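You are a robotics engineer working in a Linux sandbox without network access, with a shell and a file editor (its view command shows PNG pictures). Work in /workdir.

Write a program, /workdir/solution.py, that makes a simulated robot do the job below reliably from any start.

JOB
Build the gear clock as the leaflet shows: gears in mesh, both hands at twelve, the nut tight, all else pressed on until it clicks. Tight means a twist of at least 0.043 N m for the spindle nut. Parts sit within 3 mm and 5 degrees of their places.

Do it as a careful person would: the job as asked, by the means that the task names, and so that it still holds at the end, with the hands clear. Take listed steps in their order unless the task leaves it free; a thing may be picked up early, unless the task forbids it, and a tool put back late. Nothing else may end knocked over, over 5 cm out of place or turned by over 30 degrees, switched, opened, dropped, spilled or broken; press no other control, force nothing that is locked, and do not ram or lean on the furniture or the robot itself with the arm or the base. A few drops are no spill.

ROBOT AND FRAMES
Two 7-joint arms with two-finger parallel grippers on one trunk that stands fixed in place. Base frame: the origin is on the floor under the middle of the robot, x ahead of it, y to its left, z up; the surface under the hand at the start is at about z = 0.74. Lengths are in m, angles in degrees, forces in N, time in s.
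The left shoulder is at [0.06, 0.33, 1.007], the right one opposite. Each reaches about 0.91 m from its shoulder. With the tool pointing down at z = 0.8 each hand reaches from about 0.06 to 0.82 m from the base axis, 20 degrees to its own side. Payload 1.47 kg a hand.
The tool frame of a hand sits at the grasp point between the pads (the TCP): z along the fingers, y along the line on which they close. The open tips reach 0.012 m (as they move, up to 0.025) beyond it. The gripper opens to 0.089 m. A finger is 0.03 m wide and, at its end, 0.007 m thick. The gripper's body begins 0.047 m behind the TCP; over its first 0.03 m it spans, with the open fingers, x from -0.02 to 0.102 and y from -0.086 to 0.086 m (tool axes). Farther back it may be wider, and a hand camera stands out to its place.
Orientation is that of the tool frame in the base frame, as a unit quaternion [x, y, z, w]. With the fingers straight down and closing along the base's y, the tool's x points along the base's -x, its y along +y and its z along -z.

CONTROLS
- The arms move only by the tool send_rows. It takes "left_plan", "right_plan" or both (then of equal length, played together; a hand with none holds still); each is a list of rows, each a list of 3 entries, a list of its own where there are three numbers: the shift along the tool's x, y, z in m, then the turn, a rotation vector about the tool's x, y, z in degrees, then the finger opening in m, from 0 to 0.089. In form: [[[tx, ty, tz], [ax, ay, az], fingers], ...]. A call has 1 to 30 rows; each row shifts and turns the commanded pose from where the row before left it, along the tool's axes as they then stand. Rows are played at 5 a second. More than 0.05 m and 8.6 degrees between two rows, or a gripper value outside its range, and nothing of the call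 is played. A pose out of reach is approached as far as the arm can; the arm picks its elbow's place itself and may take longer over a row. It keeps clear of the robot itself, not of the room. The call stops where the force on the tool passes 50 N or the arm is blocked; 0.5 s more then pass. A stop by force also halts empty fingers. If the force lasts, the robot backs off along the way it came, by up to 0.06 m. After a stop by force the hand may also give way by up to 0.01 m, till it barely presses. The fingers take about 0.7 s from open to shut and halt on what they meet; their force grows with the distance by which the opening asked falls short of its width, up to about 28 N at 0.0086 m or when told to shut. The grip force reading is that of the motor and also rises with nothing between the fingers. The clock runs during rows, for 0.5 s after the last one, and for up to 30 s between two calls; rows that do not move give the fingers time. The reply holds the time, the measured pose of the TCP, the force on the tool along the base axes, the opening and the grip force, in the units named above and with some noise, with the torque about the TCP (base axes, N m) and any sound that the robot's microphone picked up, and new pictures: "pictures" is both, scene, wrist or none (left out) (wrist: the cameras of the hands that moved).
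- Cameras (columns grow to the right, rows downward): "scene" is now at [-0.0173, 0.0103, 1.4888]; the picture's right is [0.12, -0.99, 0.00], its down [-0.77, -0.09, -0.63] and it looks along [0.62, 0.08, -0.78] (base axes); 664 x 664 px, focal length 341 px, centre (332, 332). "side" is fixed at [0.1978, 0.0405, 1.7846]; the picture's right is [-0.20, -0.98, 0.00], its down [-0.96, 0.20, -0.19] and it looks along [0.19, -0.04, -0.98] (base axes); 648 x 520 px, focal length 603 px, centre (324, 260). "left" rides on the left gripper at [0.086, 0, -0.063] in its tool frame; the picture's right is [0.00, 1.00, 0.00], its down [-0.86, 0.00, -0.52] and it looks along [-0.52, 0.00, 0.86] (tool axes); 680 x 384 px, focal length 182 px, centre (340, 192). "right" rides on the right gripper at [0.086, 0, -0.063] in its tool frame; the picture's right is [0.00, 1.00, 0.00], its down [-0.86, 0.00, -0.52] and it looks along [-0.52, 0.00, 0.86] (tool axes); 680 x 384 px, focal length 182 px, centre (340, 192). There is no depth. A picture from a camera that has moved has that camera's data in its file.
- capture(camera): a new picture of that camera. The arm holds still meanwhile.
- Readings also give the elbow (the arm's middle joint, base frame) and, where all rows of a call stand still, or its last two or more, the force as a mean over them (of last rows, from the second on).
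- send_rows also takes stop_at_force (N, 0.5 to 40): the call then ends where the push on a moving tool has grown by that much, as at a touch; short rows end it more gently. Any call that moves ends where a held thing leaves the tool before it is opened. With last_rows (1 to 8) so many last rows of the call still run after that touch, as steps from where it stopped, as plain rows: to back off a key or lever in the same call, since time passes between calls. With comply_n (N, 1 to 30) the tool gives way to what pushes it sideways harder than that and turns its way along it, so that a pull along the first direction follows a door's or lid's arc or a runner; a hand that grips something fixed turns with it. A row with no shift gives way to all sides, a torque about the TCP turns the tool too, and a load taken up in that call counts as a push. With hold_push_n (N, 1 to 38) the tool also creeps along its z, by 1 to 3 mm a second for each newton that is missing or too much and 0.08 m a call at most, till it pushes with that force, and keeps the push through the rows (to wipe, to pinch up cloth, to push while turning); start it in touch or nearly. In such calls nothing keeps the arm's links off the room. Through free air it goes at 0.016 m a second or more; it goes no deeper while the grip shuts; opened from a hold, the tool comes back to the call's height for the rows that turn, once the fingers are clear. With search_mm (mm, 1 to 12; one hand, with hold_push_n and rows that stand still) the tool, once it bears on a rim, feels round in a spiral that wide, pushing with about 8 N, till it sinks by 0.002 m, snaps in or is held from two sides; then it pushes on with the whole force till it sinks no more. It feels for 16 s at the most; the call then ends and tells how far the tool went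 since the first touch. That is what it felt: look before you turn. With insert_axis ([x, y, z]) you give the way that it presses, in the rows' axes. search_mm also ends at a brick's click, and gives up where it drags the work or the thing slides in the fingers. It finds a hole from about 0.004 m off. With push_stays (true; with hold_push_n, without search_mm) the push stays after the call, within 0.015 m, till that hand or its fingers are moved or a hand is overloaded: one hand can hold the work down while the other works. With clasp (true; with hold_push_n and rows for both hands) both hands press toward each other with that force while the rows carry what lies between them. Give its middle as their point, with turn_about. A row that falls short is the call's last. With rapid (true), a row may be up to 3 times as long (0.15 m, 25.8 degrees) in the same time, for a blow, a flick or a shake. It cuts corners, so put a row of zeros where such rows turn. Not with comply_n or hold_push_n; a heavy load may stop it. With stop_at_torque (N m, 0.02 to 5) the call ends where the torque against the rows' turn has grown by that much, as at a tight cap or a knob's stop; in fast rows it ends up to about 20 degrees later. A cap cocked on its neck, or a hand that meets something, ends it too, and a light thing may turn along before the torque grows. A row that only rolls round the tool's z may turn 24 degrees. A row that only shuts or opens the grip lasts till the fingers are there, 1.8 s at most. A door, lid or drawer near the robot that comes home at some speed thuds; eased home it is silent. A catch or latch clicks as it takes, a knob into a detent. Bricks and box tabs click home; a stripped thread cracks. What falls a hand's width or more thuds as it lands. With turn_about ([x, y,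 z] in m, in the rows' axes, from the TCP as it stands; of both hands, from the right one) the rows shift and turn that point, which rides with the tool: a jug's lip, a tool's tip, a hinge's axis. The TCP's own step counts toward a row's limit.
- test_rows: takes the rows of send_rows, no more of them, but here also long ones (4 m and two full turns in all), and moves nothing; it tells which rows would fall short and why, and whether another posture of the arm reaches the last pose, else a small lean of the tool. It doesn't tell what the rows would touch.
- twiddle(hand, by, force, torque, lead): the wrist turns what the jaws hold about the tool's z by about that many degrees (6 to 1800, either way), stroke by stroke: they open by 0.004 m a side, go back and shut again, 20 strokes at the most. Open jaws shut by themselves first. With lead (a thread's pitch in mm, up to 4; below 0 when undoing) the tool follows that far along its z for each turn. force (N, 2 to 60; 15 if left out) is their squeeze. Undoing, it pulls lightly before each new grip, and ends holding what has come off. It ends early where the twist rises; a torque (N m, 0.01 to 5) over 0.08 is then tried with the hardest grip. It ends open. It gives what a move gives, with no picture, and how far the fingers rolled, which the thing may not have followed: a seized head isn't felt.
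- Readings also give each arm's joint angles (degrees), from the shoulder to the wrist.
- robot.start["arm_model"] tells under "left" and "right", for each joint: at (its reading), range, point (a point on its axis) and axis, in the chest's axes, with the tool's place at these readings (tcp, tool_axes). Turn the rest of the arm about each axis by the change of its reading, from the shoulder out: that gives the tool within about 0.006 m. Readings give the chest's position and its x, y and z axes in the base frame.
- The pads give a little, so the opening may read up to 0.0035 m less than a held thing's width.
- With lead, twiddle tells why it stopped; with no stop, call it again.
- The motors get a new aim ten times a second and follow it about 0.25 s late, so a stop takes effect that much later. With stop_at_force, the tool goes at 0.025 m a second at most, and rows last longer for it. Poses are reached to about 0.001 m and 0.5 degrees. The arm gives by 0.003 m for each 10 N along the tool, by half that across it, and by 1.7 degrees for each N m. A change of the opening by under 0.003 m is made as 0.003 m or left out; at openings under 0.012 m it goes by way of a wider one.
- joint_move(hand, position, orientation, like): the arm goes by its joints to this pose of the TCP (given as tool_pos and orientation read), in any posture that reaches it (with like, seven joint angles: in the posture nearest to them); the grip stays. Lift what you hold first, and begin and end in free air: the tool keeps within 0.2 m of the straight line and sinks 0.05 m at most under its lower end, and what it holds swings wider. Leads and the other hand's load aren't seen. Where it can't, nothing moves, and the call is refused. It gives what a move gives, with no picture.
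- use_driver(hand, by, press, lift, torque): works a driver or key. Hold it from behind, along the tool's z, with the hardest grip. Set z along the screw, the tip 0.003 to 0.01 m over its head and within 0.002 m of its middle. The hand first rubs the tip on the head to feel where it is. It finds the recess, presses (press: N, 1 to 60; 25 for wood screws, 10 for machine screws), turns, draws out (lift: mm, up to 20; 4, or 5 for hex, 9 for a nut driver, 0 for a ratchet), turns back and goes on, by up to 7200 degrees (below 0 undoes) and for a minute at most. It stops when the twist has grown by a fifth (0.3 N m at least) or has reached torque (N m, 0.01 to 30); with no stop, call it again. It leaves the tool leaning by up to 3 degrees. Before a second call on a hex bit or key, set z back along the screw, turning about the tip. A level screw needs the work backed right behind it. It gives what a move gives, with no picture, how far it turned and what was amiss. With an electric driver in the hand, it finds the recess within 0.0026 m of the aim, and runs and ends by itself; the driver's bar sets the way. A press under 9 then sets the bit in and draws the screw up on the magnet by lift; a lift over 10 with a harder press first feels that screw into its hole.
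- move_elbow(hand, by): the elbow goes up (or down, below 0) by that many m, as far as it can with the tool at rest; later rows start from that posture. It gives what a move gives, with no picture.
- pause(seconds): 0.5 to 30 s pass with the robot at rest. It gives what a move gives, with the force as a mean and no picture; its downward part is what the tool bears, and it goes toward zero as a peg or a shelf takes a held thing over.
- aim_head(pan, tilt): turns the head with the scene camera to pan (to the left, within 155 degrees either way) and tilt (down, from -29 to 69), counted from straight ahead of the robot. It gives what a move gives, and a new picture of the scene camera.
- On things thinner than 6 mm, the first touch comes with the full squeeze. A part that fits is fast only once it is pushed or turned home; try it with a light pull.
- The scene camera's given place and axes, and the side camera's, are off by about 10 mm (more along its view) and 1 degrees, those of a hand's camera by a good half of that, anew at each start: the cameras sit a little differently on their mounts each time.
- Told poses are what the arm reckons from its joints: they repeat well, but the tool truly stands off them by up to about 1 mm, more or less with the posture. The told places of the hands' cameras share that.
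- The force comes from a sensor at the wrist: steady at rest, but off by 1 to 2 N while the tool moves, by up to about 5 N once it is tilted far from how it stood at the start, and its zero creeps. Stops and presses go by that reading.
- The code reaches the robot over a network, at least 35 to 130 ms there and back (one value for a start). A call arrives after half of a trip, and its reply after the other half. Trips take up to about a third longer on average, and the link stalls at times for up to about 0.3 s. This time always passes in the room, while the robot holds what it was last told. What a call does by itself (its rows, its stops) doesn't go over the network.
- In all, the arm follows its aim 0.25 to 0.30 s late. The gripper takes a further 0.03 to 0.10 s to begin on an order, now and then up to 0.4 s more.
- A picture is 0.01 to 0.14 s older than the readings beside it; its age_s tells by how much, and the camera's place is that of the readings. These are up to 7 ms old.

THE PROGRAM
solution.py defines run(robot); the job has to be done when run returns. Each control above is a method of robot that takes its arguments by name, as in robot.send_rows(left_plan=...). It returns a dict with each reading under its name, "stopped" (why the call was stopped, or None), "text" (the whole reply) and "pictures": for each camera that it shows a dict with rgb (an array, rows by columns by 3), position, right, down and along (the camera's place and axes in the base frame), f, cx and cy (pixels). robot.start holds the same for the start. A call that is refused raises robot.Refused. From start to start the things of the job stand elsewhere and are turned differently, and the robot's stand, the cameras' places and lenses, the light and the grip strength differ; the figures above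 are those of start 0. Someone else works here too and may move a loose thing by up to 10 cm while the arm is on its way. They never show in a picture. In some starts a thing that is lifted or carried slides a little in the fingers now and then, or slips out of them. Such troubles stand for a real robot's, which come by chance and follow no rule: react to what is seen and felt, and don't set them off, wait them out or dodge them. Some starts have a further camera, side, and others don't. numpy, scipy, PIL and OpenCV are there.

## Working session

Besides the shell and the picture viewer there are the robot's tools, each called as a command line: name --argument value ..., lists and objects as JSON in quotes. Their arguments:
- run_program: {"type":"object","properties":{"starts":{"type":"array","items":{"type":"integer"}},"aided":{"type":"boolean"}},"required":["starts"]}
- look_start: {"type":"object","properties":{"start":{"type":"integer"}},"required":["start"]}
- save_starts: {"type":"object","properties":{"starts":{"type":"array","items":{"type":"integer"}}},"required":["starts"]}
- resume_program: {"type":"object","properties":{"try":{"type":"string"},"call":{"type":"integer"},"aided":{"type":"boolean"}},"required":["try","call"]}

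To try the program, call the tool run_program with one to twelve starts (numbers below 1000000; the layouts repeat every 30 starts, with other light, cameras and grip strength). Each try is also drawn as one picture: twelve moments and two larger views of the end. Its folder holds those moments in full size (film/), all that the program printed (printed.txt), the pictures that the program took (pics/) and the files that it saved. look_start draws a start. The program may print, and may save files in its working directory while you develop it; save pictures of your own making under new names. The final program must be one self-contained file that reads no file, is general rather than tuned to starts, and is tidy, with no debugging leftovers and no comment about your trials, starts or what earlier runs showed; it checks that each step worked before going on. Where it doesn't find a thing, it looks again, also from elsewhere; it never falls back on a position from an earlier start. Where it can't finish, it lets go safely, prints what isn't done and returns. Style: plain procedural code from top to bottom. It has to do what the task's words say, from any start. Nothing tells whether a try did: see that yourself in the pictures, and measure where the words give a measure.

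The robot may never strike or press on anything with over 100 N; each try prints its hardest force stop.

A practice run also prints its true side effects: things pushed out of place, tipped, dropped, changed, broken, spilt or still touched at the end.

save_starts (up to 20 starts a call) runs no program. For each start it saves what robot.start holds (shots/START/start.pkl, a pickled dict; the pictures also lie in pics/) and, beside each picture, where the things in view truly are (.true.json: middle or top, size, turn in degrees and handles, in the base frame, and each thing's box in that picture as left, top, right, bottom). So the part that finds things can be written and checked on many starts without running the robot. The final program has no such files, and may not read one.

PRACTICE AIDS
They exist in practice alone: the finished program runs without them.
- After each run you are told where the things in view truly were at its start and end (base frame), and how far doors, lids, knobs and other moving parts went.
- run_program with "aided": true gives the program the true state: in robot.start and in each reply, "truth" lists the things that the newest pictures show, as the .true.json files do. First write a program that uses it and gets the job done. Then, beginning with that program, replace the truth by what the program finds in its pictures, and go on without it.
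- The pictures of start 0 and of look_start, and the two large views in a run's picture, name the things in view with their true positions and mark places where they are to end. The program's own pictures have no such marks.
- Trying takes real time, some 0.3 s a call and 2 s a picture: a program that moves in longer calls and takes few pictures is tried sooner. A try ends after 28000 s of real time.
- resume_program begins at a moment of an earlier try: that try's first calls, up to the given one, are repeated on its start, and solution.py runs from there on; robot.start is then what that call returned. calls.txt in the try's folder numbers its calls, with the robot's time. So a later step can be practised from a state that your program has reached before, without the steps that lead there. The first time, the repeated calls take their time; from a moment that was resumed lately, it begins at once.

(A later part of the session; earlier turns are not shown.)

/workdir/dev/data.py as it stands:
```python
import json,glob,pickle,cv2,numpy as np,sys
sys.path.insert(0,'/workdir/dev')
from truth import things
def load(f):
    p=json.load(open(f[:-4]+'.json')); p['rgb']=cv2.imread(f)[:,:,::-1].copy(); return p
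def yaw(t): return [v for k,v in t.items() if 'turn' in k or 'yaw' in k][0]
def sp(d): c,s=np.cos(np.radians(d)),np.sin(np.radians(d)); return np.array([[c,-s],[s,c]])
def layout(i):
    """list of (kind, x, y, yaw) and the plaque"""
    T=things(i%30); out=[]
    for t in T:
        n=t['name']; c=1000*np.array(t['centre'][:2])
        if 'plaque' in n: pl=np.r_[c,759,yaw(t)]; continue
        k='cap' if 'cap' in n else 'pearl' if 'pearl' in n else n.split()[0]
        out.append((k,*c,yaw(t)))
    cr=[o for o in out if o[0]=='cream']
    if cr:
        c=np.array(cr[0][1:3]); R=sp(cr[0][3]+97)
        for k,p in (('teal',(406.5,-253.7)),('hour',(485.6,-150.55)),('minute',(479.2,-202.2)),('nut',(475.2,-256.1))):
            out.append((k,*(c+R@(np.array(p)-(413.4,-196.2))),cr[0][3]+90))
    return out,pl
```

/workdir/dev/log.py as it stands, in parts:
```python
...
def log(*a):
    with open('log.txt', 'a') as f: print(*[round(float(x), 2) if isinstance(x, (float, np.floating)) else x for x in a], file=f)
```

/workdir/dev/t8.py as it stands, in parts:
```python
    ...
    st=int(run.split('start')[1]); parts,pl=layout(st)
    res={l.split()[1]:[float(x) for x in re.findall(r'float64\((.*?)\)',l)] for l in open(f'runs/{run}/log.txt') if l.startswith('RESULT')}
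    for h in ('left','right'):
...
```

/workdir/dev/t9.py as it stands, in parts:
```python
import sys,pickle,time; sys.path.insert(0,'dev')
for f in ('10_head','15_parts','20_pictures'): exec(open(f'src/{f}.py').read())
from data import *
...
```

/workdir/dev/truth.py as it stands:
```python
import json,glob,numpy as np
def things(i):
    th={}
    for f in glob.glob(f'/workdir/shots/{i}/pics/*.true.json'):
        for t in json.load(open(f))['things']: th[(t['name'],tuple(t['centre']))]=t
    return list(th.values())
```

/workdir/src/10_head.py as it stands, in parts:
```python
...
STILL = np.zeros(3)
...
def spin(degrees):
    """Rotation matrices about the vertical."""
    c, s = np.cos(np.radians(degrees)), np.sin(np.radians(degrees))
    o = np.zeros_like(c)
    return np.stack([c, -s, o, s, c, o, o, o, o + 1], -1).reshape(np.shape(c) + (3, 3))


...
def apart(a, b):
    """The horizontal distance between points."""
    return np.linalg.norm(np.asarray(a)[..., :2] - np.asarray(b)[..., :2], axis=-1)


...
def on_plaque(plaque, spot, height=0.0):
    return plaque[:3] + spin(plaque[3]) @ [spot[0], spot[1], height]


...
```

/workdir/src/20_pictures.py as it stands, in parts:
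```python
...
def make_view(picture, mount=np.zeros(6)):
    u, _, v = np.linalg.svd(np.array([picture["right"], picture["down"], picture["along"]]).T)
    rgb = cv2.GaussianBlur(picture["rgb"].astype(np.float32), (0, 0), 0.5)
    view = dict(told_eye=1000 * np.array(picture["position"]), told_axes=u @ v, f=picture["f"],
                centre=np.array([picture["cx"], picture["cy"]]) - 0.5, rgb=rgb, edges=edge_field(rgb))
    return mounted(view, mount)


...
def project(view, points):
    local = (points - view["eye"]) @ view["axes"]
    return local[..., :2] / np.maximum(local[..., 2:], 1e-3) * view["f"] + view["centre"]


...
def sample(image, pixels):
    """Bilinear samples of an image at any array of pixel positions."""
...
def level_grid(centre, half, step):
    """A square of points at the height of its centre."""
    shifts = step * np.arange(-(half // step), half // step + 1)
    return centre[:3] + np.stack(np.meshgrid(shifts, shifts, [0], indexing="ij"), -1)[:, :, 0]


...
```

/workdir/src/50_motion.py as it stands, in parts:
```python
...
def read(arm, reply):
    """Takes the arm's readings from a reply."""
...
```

View /workdir/dev/a.png

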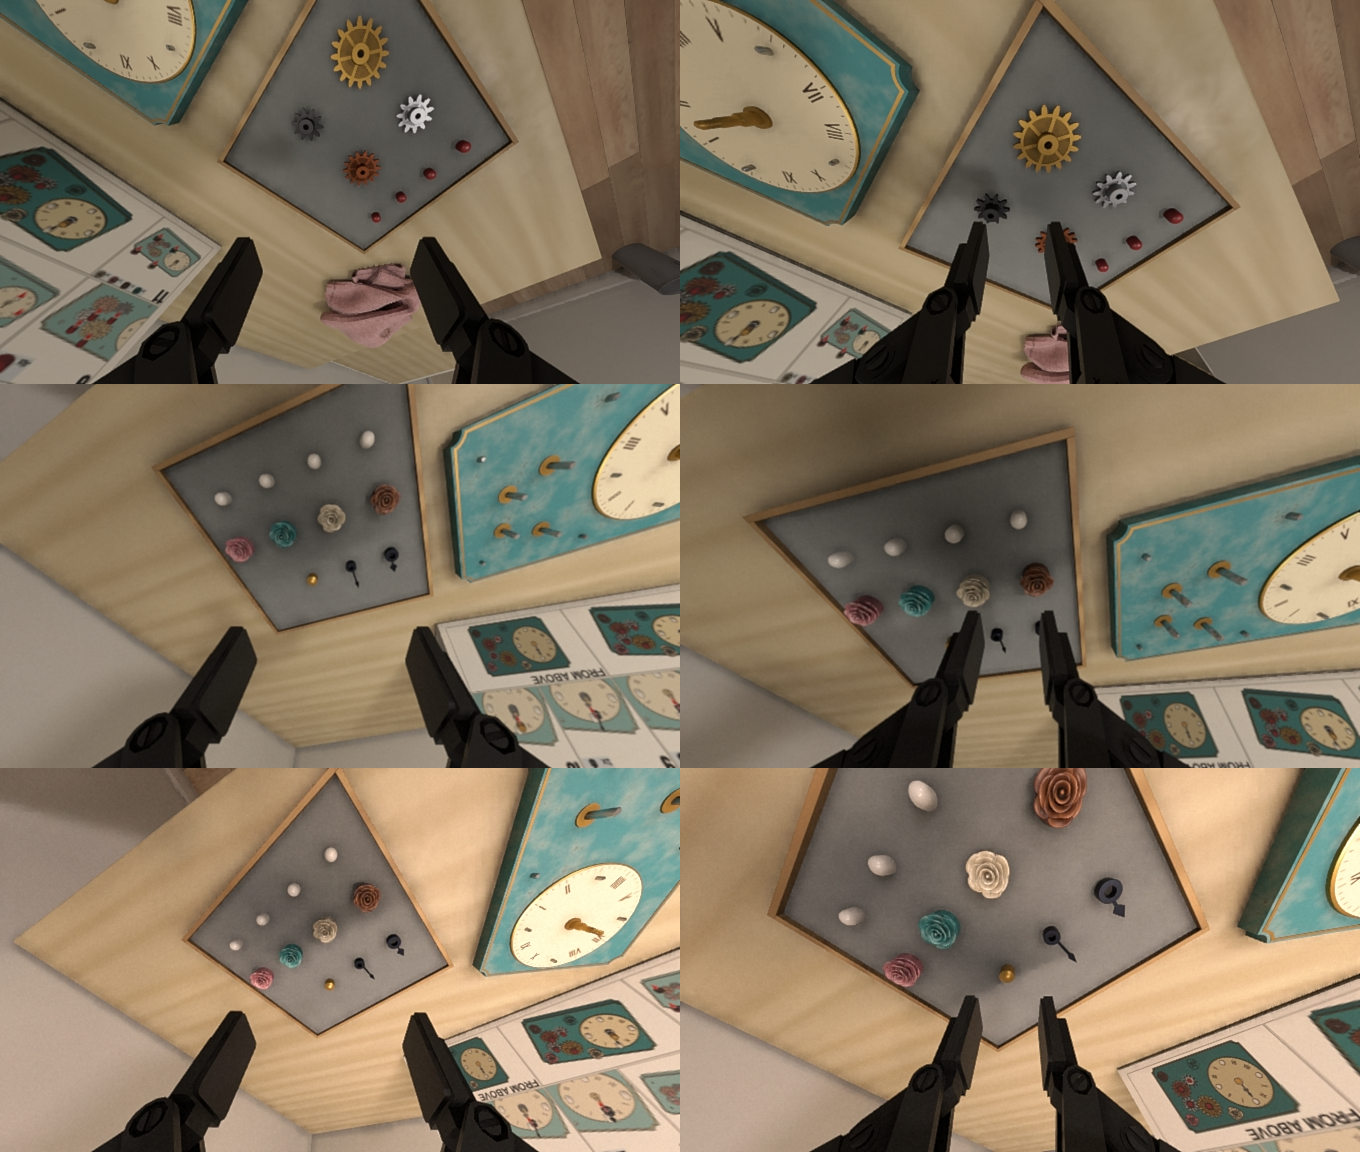

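```bash
cd /workdir && grep -E "=====|bottom at|plaque|grip|snap" runs/006_start0/log.txt | cut -c1-190 | sed -e 's/ e \[.*gap/ gap/' | head -120
```

```text
===== brass
grip [369.3 278.8 777. ] gap 15.7 27.1  
brass plaque [419.57  87.12 759.58 174.04] 314 held shift [0.82 1.16 0.  ] yaw -0.8 -0.5 0.7 corr [ 0.02 -1.47]
     bottom at 0.0
     bottom at -0.3
===== silver
grip [366.3 357.7 777.3] gap 16.1 28.3  
silver plaque [419.65  86.87 759.32 174.03] 287 held shift [0.69 0.53 0.  ] yaw 19.3 19.322178912247857 0.56 corr [ 0.77 -0.87]
     bottom at 0.4
     bottom at 0.2
===== copper
grip [448.9 360.  777.2] gap 14.7 28.1  
copper plaque [419.67  86.84 759.62 174.01] 254 held shift [0.95 0.67 0.  ] yaw 10.1 10.294425627877189 0.77 corr [ 0.9  -1.28]
     bottom at 18.6
     bottom at 14.0
===== black
grip [451.2 277.4 777.2] gap 16.1 27.7  
black plaque [419.53  86.86 759.16 173.95] 268 held shift [-0.01  0.11  0.  ] yaw -4.1 1.7083468747771349 0.62 corr [1.02 0.57]
     bottom at 0.5
     bottom at -0.3
===== cap
grip [350.8 427.7 773. ] gap 12.9 27.6  
cap plaque [419.69  86.88 759.48 174.04] 246 held shift [ 0.69  0.56 -0.  ] yaw 0.0 0.0 0.92 corr [ 0.75 -0.94]
     bottom at 15.1
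     bottom at 15.0
lower 15 [373.9  52.9 800.3] gap 12.9 27.5 stopped in row 7 (left hand): the force on the tool changed by as much as was asked; 
     bottom at 13.8
     bottom at 11.0
===== cap
grip [396.7 428.2 773.9] gap 12.9 27.7  
cap plaque [419.5   86.69 759.54 174.06] 246 held shift [0.64 0.77 0.  ] yaw 0.0 0.0 0.85 corr [-0.12  0.07]
     bottom at 15.0
     bottom at 15.0
lower 15 [337.4  70.9 801.2] gap 12.9 28.1 stopped in row 7 (left hand): the force on the tool changed by as much as was asked
     bottom at 13.8
     bottom at 9.9
===== cap
grip [442.9 428.4 773.3] gap 12.9 27.7  
cap plaque [419.51  86.76 759.29 174.03] 229 held shift [ 0.31  0.79 -0.  ] yaw 0.0 0.0 0.67 corr [0.21 0.03]
     bottom at 15.7
     bottom at 15.6
lower 15 [344.7 108.6 800.8] gap 12.9 27.6 stopped in row 9 (left hand): the force on the tool changed by as much as was asked
     bottom at 14.2
     bottom at 10.9
===== cap
grip [488.8 428.5 772.4] gap 12.9 27.9  
cap plaque [419.29  87.16 759.32 173.92] 254 held shift [ 0.32  1.07 -0.  ] yaw 0.0 0.0 0.83 corr [-0.15 -1.93]
     bottom at 18.4
     bottom at 15.4
lower 15 [380.5 118.  799.7] gap 12.9 28.2 stopped in row 7 (left hand): the force on the tool changed by as much as was ask
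     bottom at 14.0
     bottom at 11.7
===== pearl
grip [ 366.1 -136.9  773.6] gap 0.0 22.6  
pearl plaque [419.64  85.9  759.23 173.93] 249 held shift [-2.47 -0.97 -0.  ] yaw -0.0 0.0 0.19 corr [ 2.36 -1.89]
     bottom at 4.2
     bottom at 4.2
     bottom at 4.2
     bottom at 4.0
===== pearl
grip [ 360.1 -187.6  772.1] gap 11.5 28.2  
pearl plaque [419.37  85.56 759.19 174.  ] 210 held shift [ 0.04  0.75 -0.  ] yaw 0.0 0.0 0.62 corr [ 0.32 -0.61]
     bottom at 7.6
     bottom at 7.4
lower 15 [471.2  28.7 789.5] gap 11.5 28.0 stopped in row 8 (right hand): the force on the tool changed by as much as was asked
     bottom at 4.2
     bottom at 1.6
===== hour
grip [ 485.8 -150.8  776.6] gap 16.8 28.1  
hour plaque [420.12  86.71 758.92 174.15] 302 held shift [-0.11  0.19 -0.  ] yaw -95.5 -96.0 0.66 corr [ 0.36 -0.37]
     bottom at 12.5
     bottom at 5.4
     bottom at 0.5
     bottom at -3.8
===== minute
grip [ 479.2 -202.1  773.7] gap 14.0 28.3  
minute plaque [420.26  86.83 759.06 174.16] 301 held shift [ 0.03  0.   -0.  ] yaw -95.9 -96.0 0.77 corr [-0.35 -0.72]
     bottom at 28.9
     bottom at 21.5
     bottom at 14.6
     bottom at 10.7
===== rose
grip [ 413.4 -196.7  773.5] gap 29.0 27.7  
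rose plaque [420.    86.46 759.34 174.38] 210 held shift [0.47 0.27 0.  ] yaw 0.0 0.0 0.55 corr [ 0.29 -0.73]
     bottom at 3.9
     bottom at 0.2
     bottom at 0.2
lower 25 [414.4  22.2 785.6] gap 29.0 28.2  {'heard': 'snap'}
     bottom at -1.2
===== nut
grip [ 475.4 -256.7  772.2] gap 13.6 27.8  
nut plaque [419.6   86.62 759.08 174.28] 227 held shift [-0.15  0.22  0.  ] yaw -0.0 0.0 0.77 corr [0.17 1.4 ]
     bottom at 27.8
```

```bash
cd /workdir && head -40 runs/010_start0/log.txt | cut -c1-120; python3 -c "
import pickle,numpy as np,sys
sys.path.insert(0,'dev')
from data import layout
np.set_printoptions(suppress=True,linewidth=220,precision=0)
for i in range(30):
    s=pickle.load(open(f'shots/{i}/start.pkl','rb'))
    print(i,layout(i)[1][[0,1,3]],*[f\"{1000*np.array(s[h+'_tool_pos'])} j{np.array(s[h+'_joint angles'])[[0,2,6]]} e{1000*np.array(s[h+'_elbow'])[1:]}\" for h in ('left','right')])
"
```

```text
back [476.2  74.2 814.9] e [-0.2 -0.3  0.1] [0.1 0.2 0.2] t 464.1 F [0.2, 0.4, 0.3] M 0.04 gap 24.5 0.1  
move [478.4  75.3 807.7] e [ 0.8 -0.3 -0.7] [ 0.3  0.2 -0.1] t 466.9 F [0.2, 0.5, -0.2] M 0.03 gap 24.5 0.1  
grip [477.9  74.4 807.3] e [ 0.3 -1.2 -1.1] [ 0.2  0.2 -0.1] t 468.2 F [-1.0, -2.2, -0.1] M 0.04 gap 13.6 27.1  
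0 0 [-0.08, 0.01, 0.02] [-0.23, -2.12, -0.23] None 0.0136 None [0.4779, 0.0742, 0.8073]
0 1 [-0.1, 0.01, 0.02] [0.27, -0.11, -0.15] None 0.0136 None [0.4779, 0.0746, 0.8073]
0 2 [-0.12, -0.02, 0.03] [-0.05, 0.45, -0.12] None 0.0136 None [0.4777, 0.0743, 0.8075]
0 3 [-0.11, 0.02, 0.03] [-0.21, 0.38, -0.21] None 0.0136 None [0.4779, 0.0754, 0.8083]
0 4 [-0.1, -0.01, 0.02] [-0.19, 0.42, -0.14] None 0.0136 None [0.4778, 0.0754, 0.8083]
0 5 [-0.1, 0.03, 0.03] [-0.92, 0.54, -0.37] None 0.0136 None [0.4778, 0.0755, 0.8082]
0 6 [-0.04, 0.06, 0.03] [-0.65, 0.82, -0.18] None 0.0136 None [0.4779, 0.0753, 0.8081]
0 7 [-0.08, 0.02, 0.03] [-0.21, 0.86, -0.02] None 0.0136 None [0.4776, 0.0751, 0.8085]
0 8 [-0.08, 0.04, 0.03] [-1.34, 0.59, -0.45] None 0.0136 None [0.4779, 0.0754, 0.8082]
0 9 [-0.08, 0.03, 0.02] [-0.71, 0.65, -0.19] None 0.0136 None [0.4779, 0.0753, 0.8084]
0 10 [-0.1, 0.0, 0.01] [-0.03, 0.99, 0.09] None 0.0136 None [0.4778, 0.0754, 0.8079]
0 11 [-0.09, -0.04, 0.03] [-0.11, 1.01, -0.23] None 0.0136 None [0.4776, 0.0754, 0.8082]
grip [478.2  75.7 808.6] e [0.6 0.1 0.2] [ 0.   0.  -0.1] t 491.4 F [1.2, 2.9, 0.0] M 0.03 gap 14.0 27.7  
1 0 [-0.09, 0.03, 0.02] [1.17, 3.38, -0.1] None 0.014 None [0.4783, 0.0757, 0.8085]
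1 1 [-0.06, -0.04, 0.02] [0.64, 3.46, -0.27] None 0.014 None [0.4784, 0.0755, 0.8085]
1 2 [-0.08, 0.06, 0.01] [0.73, 3.27, -0.1] None 0.014 None [0.4784, 0.0754, 0.8085]
1 3 [-0.1, 0.03, 0.01] [1.44, 2.72, -0.01] None 0.014 None [0.4782, 0.0749, 0.8086]
1 4 [-0.08, 0.05, 0.02] [0.23, 0.79, -0.18] None 0.014 None [0.4783, 0.0749, 0.8086]
1 5 [-0.09, -0.01, 0.01] [2.17, 1.69, -0.13] None 0.014 None [0.4784, 0.0749, 0.8085]
1 6 [-0.09, 0.04, 0.02] [2.71, 2.01, -0.16] None 0.014 None [0.4784, 0.0749, 0.8085]
1 7 [-0.1, 0.01, 0.03] [2.69, 2.0, -0.19] None 0.014 None [0.4785, 0.0748, 0.8086]
1 8 [-0.11, 0.05, 0.02] [2.88, 2.03, -0.14] None 0.014 None [0.4785, 0.0747, 0.8086]
1 9 [-0.08, 0.03, 0.01] [2.85, 1.79, -0.15] None 0.014 None [0.4785, 0.0746, 0.8086]
1 10 [-0.08, -0.03, 0.02] [2.82, 1.32, -0.07] None 0.014 None [0.4785, 0.0744, 0.8086]
1 11 [-0.18, -0.02, 0.01] [0.84, -1.79, 0.6] None 0.0136 None [0.4784, 0.0745, 0.8086]
grip [478.   74.9 807.8] e [ 0.4 -0.7 -0.6] [0.1 0.3 0.2] t 512.0 F [0.4, -0.6, 0.2] M 0.07 gap 13.6 27.9  
2 0 [-0.12, 0.05, 0.07] [0.35, 0.33, -0.12] None 0.0136 None [0.4781, 0.0749, 0.8078]
2 1 [-0.11, 0.05, 0.12] [0.24, 0.74, -0.16] None 0.0136 None [0.4781, 0.0749, 0.8078]
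2 2 [-0.11, 0.08, 0.09] [0.02, 0.98, -0.08] None 0.014 None [0.478, 0.0751, 0.8079]
2 3 [-0.07, 0.06, -0.02] [0.5, 0.58, -0.12] None 0.014 None [0.4783, 0.0749, 0.8079]
2 4 [-0.1, -0.04, 0.01] [1.23, 0.38, -0.09] None 0.0136 None [0.4782, 0.0749, 0.8078]
2 5 [-0.09, 0.03, 0.1] [0.71, 0.9, -0.14] None 0.0136 None [0.4782, 0.0751, 0.8078]
2 6 [-0.12, 0.06, 0.07] [0.36, 0.81, 0.12] None 0.014 None [0.4784, 0.075, 0.8078]
2 7 [-0.12, -0.01, 0.06] [2.59, 1.06, -0.24] None 0.014 None [0.4783, 0.0745, 0.8079]
2 8 [-0.12, -0.01, 0.03] [2.74, 0.78, -0.14] None 0.0136 None [0.4784, 0.0747, 0.8079]
2 9 [-0.13, 0.03, 0.07] [2.64, -0.08, -0.01] None 0.014 None [0.4785, 0.0747, 0.8078]
2 10 [-0.08, -0.02, 0.09] [2.6, -0.14, -0.04] None 0.0136 None [0.4785, 0.0747, 0.8076]
0 [419.  86. 174.] [484. 256. 987.] j[  35.  -23. -167.] e[ 346. 1304.] [ 452. -101. 1044.] j[  30.   -0. -150.] e[-317. 1303.]
1 [477. -18.  17.] [ 440.  142. 1008.] j[  40.  -13. -152.] e[ 340. 1304.] [ 437. -153. 1037.] j[  83.  -50. -141.] e[-404. 1294.]
2 [ 483.    8. -100.] [ 438.  150. 1008.] j[  40.  -13. -152.] e[ 345. 1304.] [ 440. -143.  998.] j[  83.  -52. -142.] e[-388. 1297.]
3 [ 382.    1. -158.] [ 420.  196. 1055.] j[  38.  -15. -155.] e[ 371. 1300.] [ 361. -150. 1092.] j[  58.  -21. -140.] e[-414. 1291.]
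4 [592. -76. 170.] [ 382.   88. 1061.] j[  50.  -11. -140.] e[ 357. 1303.] [ 456. -277. 1023.] j[  86.  -60. -142.] e[-501. 1249.]
5 [421. 105. -86.] [ 399.  236. 1069.] j[  77.  -44. -138.] e[ 488. 1259.] [ 388.  -52. 1071.] j[  36.    4. -140.] e[-325. 1305.]
6 [490.   5. -81.] [ 441.  141. 1026.] j[  40.  -13. -152.] e[ 341. 1304.] [ 598. -214.  985.] j[ -29.   50. -156.] e[-363. 1268.]
7 [551. 118. -92.] [453. 329. 988.] j[-64.  55. 159.] e[ 208. 1278.] [ 452. -101. 1015.] j[  30.   -0. -150.] e[-315. 1303.]
8 [553.  64. -88.] [ 410.  216. 1061.] j[  37.  -16. -156.] e[ 381. 1297.] [ 565. -225.  989.] j[ -57.   89. -141.] e[-457. 1233.]
9 [469. -45. 157.] [ 367.  136. 1089.] j[  61.  -23. -139.] e[ 407. 1294.] [ 544. -307. 1000.] j[ 104.  -86. -153.] e[-463. 1258.]
10 [539.  80.   4.] [582. 301. 988.] j[ -54.   65. -163.] e[ 398. 1275.] [ 385.  -72. 1061.] j[  41.   -2. -141.] e[-339. 1304.]
11 [590.  63. 163.] [493. 205. 985.] j[ 106.  -76. -139.] e[ 454. 1263.] [ 549. -207.  991.] j[ -58.   91. -138.] e[-454. 1238.]
12 [391.  73. -86.] [ 377.  268. 1091.] j[  46.  -25. -154.] e[ 434. 1277.] [ 452.  -98. 1005.] j[  30.    0. -149.] e[-313. 1303.]
13 [601. -24. -88.] [ 431.  168. 1076.] j[  39.  -14. -153.] e[ 355. 1303.] [ 418. -199. 1030.] j[  80.  -48. -139.] e[-457. 1276.]
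14 [489. -69.  15.] [ 452.  102. 1007.] j[  27.    3. -150.] e[ 314. 1303.] [ 368. -281. 1090.] j[  72.  -39. -139.] e[-521. 1234.]
15 [492. -35. -91.] [ 431.  168. 1019.] j[  39.  -14. -153.] e[ 355. 1303.] [ 438. -292.  995.] j[  71.  -54. -149.] e[-477. 1266.]
16 [571. -87. -90.] [ 509.  101. 1032.] j[   6.   23. -151.] e[ 303. 1294.] [ 476. -366. 1062.] j[-61.  48. 163.] e[-256. 1295.]
17 [527. -27. -89.] [452. 101. 987.] j[  27.    3. -150.] e[ 312. 1303.] [ 469. -278. 1010.] j[  93.  -65. -139.] e[-518. 1231.]
18 [ 579.  -22. -169.] [ 362.  149. 1084.] j[  62.  -23. -138.] e[ 419. 1290.] [ 420. -194. 1047.] j[  82.  -48. -138.] e[-453. 1277.]
19 [480.  -1. -90.] [ 422.  189. 1022.] j[  39.  -15. -154.] e[ 367. 1301.] [ 420. -195. 1027.] j[  80.  -49. -139.] e[-453. 1278.]
20 [ 542.  -84. -162.] [ 484.   80. 1032.] j[  20.   10. -149.] e[ 299. 1297.] [ 378. -267. 1092.] j[  74.  -40. -139.] e[-510. 1244.]
21 [535.  21. 164.] [ 429.  172. 1055.] j[  40.  -14. -153.] e[ 359. 1303.] [ 373. -121. 1085.] j[  61.  -22. -139.] e[-394. 1297.]
22 [ 536.   68. -166.] [ 402.  230. 1063.] j[  83.  -47. -135.] e[ 499. 1251.] [ 447. -120.  991.] j[  36.   -8. -151.] e[-324. 1304.]
23 [488. -96. -82.] [ 453.   96. 1014.] j[  27.    4. -149.] e[ 312. 1303.] [ 557. -359.  998.] j[ 103.  -87. -156.] e[-489. 1242.]
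24 [617. 102. -90.] [474. 338. 986.] j[-70.  60. 160.] e[ 219. 1283.] [ 446. -126. 1030.] j[  46.  -17. -150.] e[-336. 1304.]
25 [489. -90. -85.] [ 461.   41. 1020.] j[  25.   11. -144.] e[ 292. 1297.] [ 451. -282. 1033.] j[  66.  -48. -155.] e[-439. 1284.]
26 [565.  72. -86.] [ 412.  208. 1020.] j[  74.  -45. -141.] e[ 452. 1279.] [ 370. -128. 1074.] j[  61.  -23. -138.] e[-403. 1295.]
27 [485. -35. -99.] [446. 123. 986.] j[  40.  -12. -150.] e[ 327. 1304.] [ 473. -320. 1045.] j[  66.  -54. -161.] e[-432. 1287.]
28 [ 428.   37. -165.] [489. 213. 985.] j[ 104.  -75. -138.] e[ 462. 1260.] [ 435. -158. 1013.] j[  83.  -51. -141.] e[-410. 1292.]
29 [546. -37. -94.] [ 367.  137. 1082.] j[  61.  -23. -138.] e[ 408. 1293.] [ 410. -216. 1028.] j[  78.  -47. -138.] e[-474. 1267.]
```

```bash
cd /workdir && python3 -c "
import pickle,sys
sys.path.insert(0,'dev')
L=pickle.load(open('runs/006_start0/log.pkl','rb'))
print({k:v for k,v in L[-1]['read'].items() if k not in ('text',)}.keys())
from truth import things
print(sorted({tuple(t['foot_top_z']) for i in range(30) for t in things(i) if 'plaque' in t['name']}))
"; grep -h "stopped in" runs/00[6-9]*/log.txt | sed -e 's/.*stopped in row [0-9]*//' | sort | uniq -c; grep -A14 "===== copper" runs/006_start0/log.txt | cut -c1-200; sed -n '/===== hour/,/===== rose/p' runs/006_start0/log.txt | cut -c1-170
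```

```text
dict_keys(['stopped', 'clock', 'left_tool_pos', 'left_orientation', 'left_force', 'left_mean force', 'left_moment', 'left_finger_gap', 'left_finger_force', 'left_joint angles', 'left_elbow', 'right_tool_pos', 'right_orientation', 'right_force', 'right_mean force', 'right_moment', 'right_finger_gap', 'right_finger_force', 'right_joint angles', 'right_elbow', "right joints allow a turn about the tool's z of", 'chest position', 'chest axes', 'head pan, tilt'])
[(0.74, 0.789)]
      3  (left hand): the force on the tool changed by as much as was asked; the commanded pose now l 
     10  (left hand): the force on the tool changed by as much as was asked; the commanded pose now li 
      4  (left hand): the force on the tool changed by as much as was asked; the commanded pose now li {'heard': 'snap'}
      9  (right hand): the force on the tool changed by as much as was asked; the commanded pose now  
      2  (right hand): the force on the tool changed by as much as was asked; the commanded pose now  {'heard': 'snap'}
     17  (right hand): the force on the tool changed by as much as was asked; the commanded pose now l 
      1  (right hand): the force on the tool changed by as much as was asked; the commanded pose now l {'heard': 'snap'}
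      1  (right hand): the force on the tool changed by as much as was asked; the commanded pose now lies on the row's line, as far along as the tool got
===== copper
at [448.9 359.9 777.1] e [-0.3  0.2  0.5] [0.1 0.1 0. ] t 49.4 F [-0.1, -0.1, -0.5] M 0.01 gap 28.0 0.0  
grip [448.9 360.  777.2] e [-0.3  0.3  0.6] [0.2 0.1 0. ] t 50.6 F [0.0, 0.2, -0.2] M 0.01 gap 14.7 28.1  
lift [448.9 359.8 827.4] e [-0.3  0.1  0.8] [0.2 0.1 0. ] t 51.9 F [0.0, 0.0, -0.6] M 0.0 gap 14.7 27.6  
hover [343.  109.2 817. ] e [-1.3  0.2  0.5] [ 0.1 -0.2  0. ] t 55.3 F [0.0, -0.4, -0.8] M 0.0 gap 14.7 27.8  
copper plaque [419.67  86.84 759.62 174.01] 254 held shift [0.95 0.67 0.  ] yaw 10.1 10.294425627877189 0.77 corr [ 0.9  -1.28]
  align err [-0.7  -0.18]
  align err [-0.8  -0.18]
  align err [0.4  0.02]
lower 4 [344.2 108.4 809.4] e [0. 0. 0.] [ 0.2 -0.3  0.1] t 60.1 F [2.3, 1.6, -1.1] M 0.0 gap 14.7 27.8 stopped in row 4 (left hand): the force on the tool changed by as much as was asked; the command
     bottom at 18.6
lower 15 [344.3 108.4 804.8] e [0.1 0.  1.4] [ 0.3 -0.3  0.1] t 61.9 F [2.1, 3.0, 0.7] M 0.0 gap 14.7 28.2  
     bottom at 14.0
open [343.6 107.1 803.8] e [-0.6 -1.3  0.4] [0.2 0.3 0.1] t 63.1 F [0.3, 0.5, 0.2] M -0.01 gap 24.1 0.0  
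===== black
===== hour
at [ 485.8 -150.9  776.3] e [0.  0.5 2.7] [ 0.1 -0.1 -0.1] t 254.6 F [0.1, 0.1, 0.0] M 0.01 gap 28.3 0.0  
grip [ 485.8 -150.8  776.6] e [0.  0.6 3. ] [ 0.1 -0.1 -0.1] t 255.8 F [0.1, 0.3, 0.5] M 0.01 gap 16.8 28.1  
lift [ 485.5 -150.6  826.1] e [-0.3  0.8  2.5] [ 0.1 -0.  -0.1] t 257.0 F [0.2, 0.2, 0.0] M 0.01 gap 16.8 27.8  
hover [476.6  76.9 828.8] e [0.2 1.6 3. ] [ 0.1 -0.2 -0. ] t 261.5 F [0.2, 0.1, -0.5] M 0.01 gap 16.8 28.0  
hour plaque [420.12  86.71 758.92 174.15] 302 held shift [-0.11  0.19 -0.  ] yaw -95.5 -96.0 0.66 corr [ 0.36 -0.37]
  align err [0.06 0.93]
  align err [ 0.36 -0.27]
  align err [ 0.36 -0.07]
lower 3 [476.8  76.  802. ] e [0. 0. 0.] [ 0.1 -0.2 -0. ] t 269.0 F [0.2, 0.2, -0.2] M 0.02 gap 16.8 28.0 stopped in row 18 (right hand): the force on the tool changed by
     bottom at 12.5
lower 8 [477.4  76.  794.9] e [0. 0. 0.] [ 0.1 -0.2 -0. ] t 272.1 F [0.2, -0.1, 0.8] M 0.01 gap 16.8 27.9 stopped in row 12 (right hand): the force on the tool changed by
     bottom at 5.4
lower 15 [477.9  77.5 790. ] e [0.5 1.5 7.1] [ 0.1 -0.3 -0.1] t 275.1 F [-2.8, -2.5, 11.4] M 0.01 gap 16.8 28.5  
     bottom at 0.5
lower 25 [478.1  78.2 785.7] e [ 0.7  2.2 14.8] [ 0.2 -0.1 -0.2] t 278.1 F [-8.4, -6.9, 25.1] M -0.01 gap 16.8 27.4  
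     bottom at -3.8
open [478.1  78.  785.8] e [ 0.7  2.  14.9] [ 0.1  0.1 -0.2] t 279.8 F [-0.1, 0.3, 0.1] M 0.01 gap 24.8 0.0  
===== minute
at [ 479.2 -202.1  773.5] e [ 0.   0.2 -0.1] [ 0.2 -0.  -0.3] t 286.6 F [0.2, 0.2, -0.1] M 0.02 gap 24.8 0.1  
grip [ 479.2 -202.1  773.7] e [0.  0.2 0.1] [ 0.2 -0.   0.2] t 287.8 F [0.2, 0.0, 0.1] M 0.01 gap 14.0 28.3  
lift [ 479.  -202.   823.4] e [-0.2  0.3 -0.2] [0.4 0.1 0.1] t 289.0 F [0.3, -0.1, -0.2] M 0.01 gap 14.0 28.0  
hover [478.   77.7 822.6] e [ 0.5  0.9 -0. ] [ 0.1 -0.1 -0.2] t 293.5 F [0.3, 0.0, 0.1] M 0.02 gap 14.0 27.6  
minute plaque [420.26  86.83 759.06 174.16] 301 held shift [ 0.03  0.   -0.  ] yaw -95.9 -96.0 0.77 corr [-0.35 -0.72]
  align err [0.95 0.68]
  align err [-0.25  0.18]
lower 3 [478.   76.9 815.7] e [0. 0. 0.] [ 0.1 -0.1 -0.2] t 297.4 F [0.0, 0.2, -0.1] M 0.02 gap 14.0 27.7 stopped in row 5 (right hand): the force on the tool changed by 
     bottom at 28.9
lower 8 [478.   76.9 808.3] e [0. 0. 0.] [ 0.1 -0.1 -0.2] t 300.6 F [0.0, 0.2, 0.0] M 0.02 gap 14.0 27.8 stopped in row 12 (right hand): the force on the tool changed by 
     bottom at 21.5
lower 15 [477.5  76.7 801.4] e [-0.5 -0.2  5.1] [-0.  -0.2 -0.2] t 303.6 F [-3.6, -4.4, 7.3] M 0.02 gap 14.0 27.9  
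     bottom at 14.6
lower 25 [478.   78.2 797.5] e [ 0.   1.3 13.2] [ 0.2 -0.2 -0.2] t 306.6 F [-9.5, -8.3, 22.0] M 0.0 gap 14.0 28.1  
     bottom at 10.7
open [478.   78.1 797.8] e [ 0.   1.2 13.5] [ 0.1 -0.1 -0.2] t 308.7 F [0.2, 0.1, 0.0] M 0.02 gap 22.0 0.1  
===== rose
```

```bash
cd /workdir && cat > dev/t10.py <<'EOF'
import sys,pickle,re; sys.path.insert(0,'dev')
for f in ('10_head','15_parts','20_pictures'): exec(open(f'src/{f}.py').read())
from data import *
ims=[]
def mount(run,h): return np.array({l.split()[1]:[float(x) for x in re.findall(r'float64\((.*?)\)',l)] for l in open(f'runs/{run}/log.txt') if l.startswith('RESULT')}[h][4:])
V=[(make_view(load(f),mount(f.split('/')[1],'right')),int(f.split('/')[1].split('start')[1])) for f in ('runs/011_start11/pics/066_right.png','runs/011_start11/pics/063_right.png','runs/011_start24/pics/066_right.png','runs/011_start24/pics/063_right.png')]
for v,st in V:
    for p in layout(st)[0]:
        if p[0] not in ('cream','teal','pink','brown'): continue
        c=np.array([*p[1:3],746+11.]); g=level_grid(STILL,20,0.125)@spin(p[3]).T+c
        ang=np.degrees(np.arctan(apart(c,v['eye'])/(v['eye'][2]-c[2])))
        im=sample(v['rgb'],project(v,g))[:,:,::-1].astype('u1').copy()
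        cv2.circle(im,(160,160),int(14.5*8),(0,255,0),1)
        cv2.putText(im,f'{ang:.0f}',(3,15),0,.5,(255,255,255)); ims.append((ang,im))
ims=[i for a,i in sorted(ims,key=lambda x:x[0])][:8]
cv2.imwrite('dev/a.png',np.vstack([np.hstack(ims[:4]),np.hstack(ims[4:8])]))
EOF
python3 dev/t10.py
```

```text
(no output)
```

View /workdir/dev/a.png

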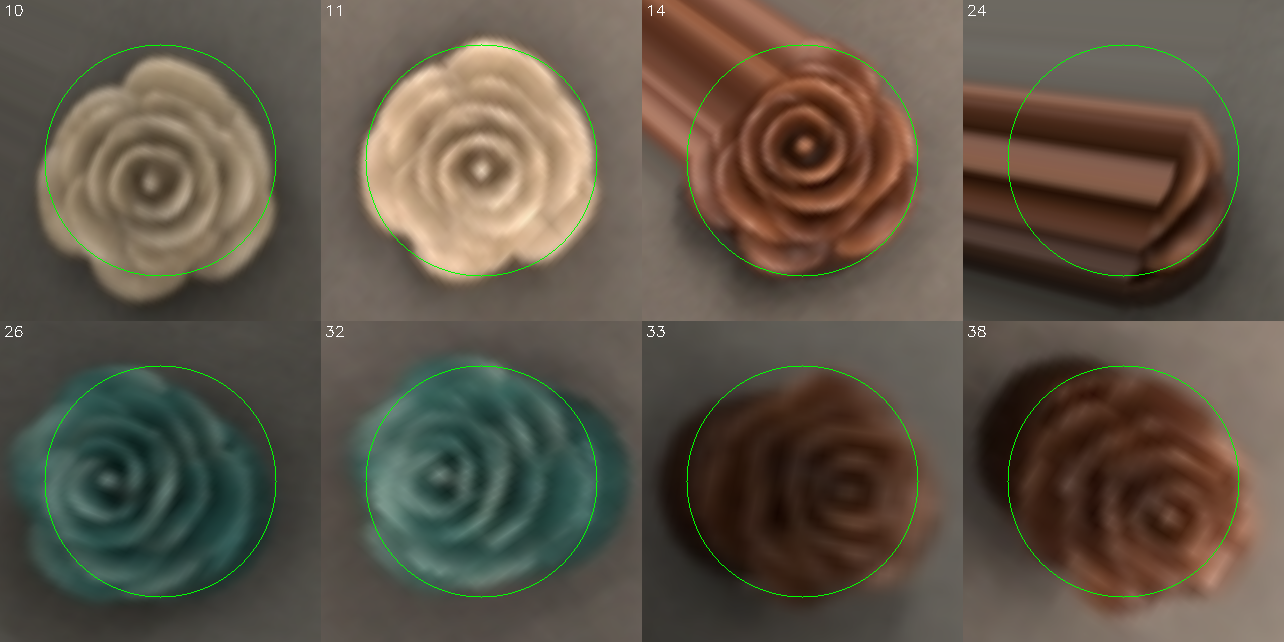

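```bash
cd /workdir && cat > dev/t11.py <<'EOF'
import sys; sys.path.insert(0,'dev')
for f in ('10_head','15_parts'): exec(open(f'src/{f}.py').read())
from data import *
np.set_printoptions(suppress=True, linewidth=220, precision=0)
S=np.array([[60,330],[60,-330]])
for i in range(30):
    P,pl=layout(i); out=[]
    for name,spot,pin,home in STEPS:
        seat=on_plaque(pl,spot); c=[p for p in P if p[0]==name.split()[0]]
        if not c: continue
        best=min((max(apart(s,p[1:3]),apart(s,seat)),k,apart(s,p[1:3]),apart(s,seat)) for k,s in enumerate(S) for p in c)
        if best[0]>690: out.append(f"{name.split()[0]}:{'LR'[best[1]]}{best[2]:.0f}/{best[3]:.0f}")
    if out: print(i,pl[[0,1,3]],*out)
EOF
python3 dev/t11.py
```

```text
7 [551. 118. -92.] minute:L700/520 nut:R531/709
10 [539.  80.   4.] pink:L744/606
11 [590.  63. 163.] pearl:L648/698 hour:R561/693 minute:R558/693 nut:R563/693 teal:R495/707
13 [601. -24. -88.] silver:L462/714 cap:L440/702 cap:L440/714 pearl:R443/694
16 [571. -87. -90.] copper:L497/701 cap:L388/716 cap:R719/559 cap:L388/701
18 [ 579.  -22. -169.] pearl:R442/702
24 [617. 102. -90.] hour:L709/586 minute:L739/586 nut:R576/745 pink:R494/696
26 [565.  72. -86.] cream:L692/622
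```

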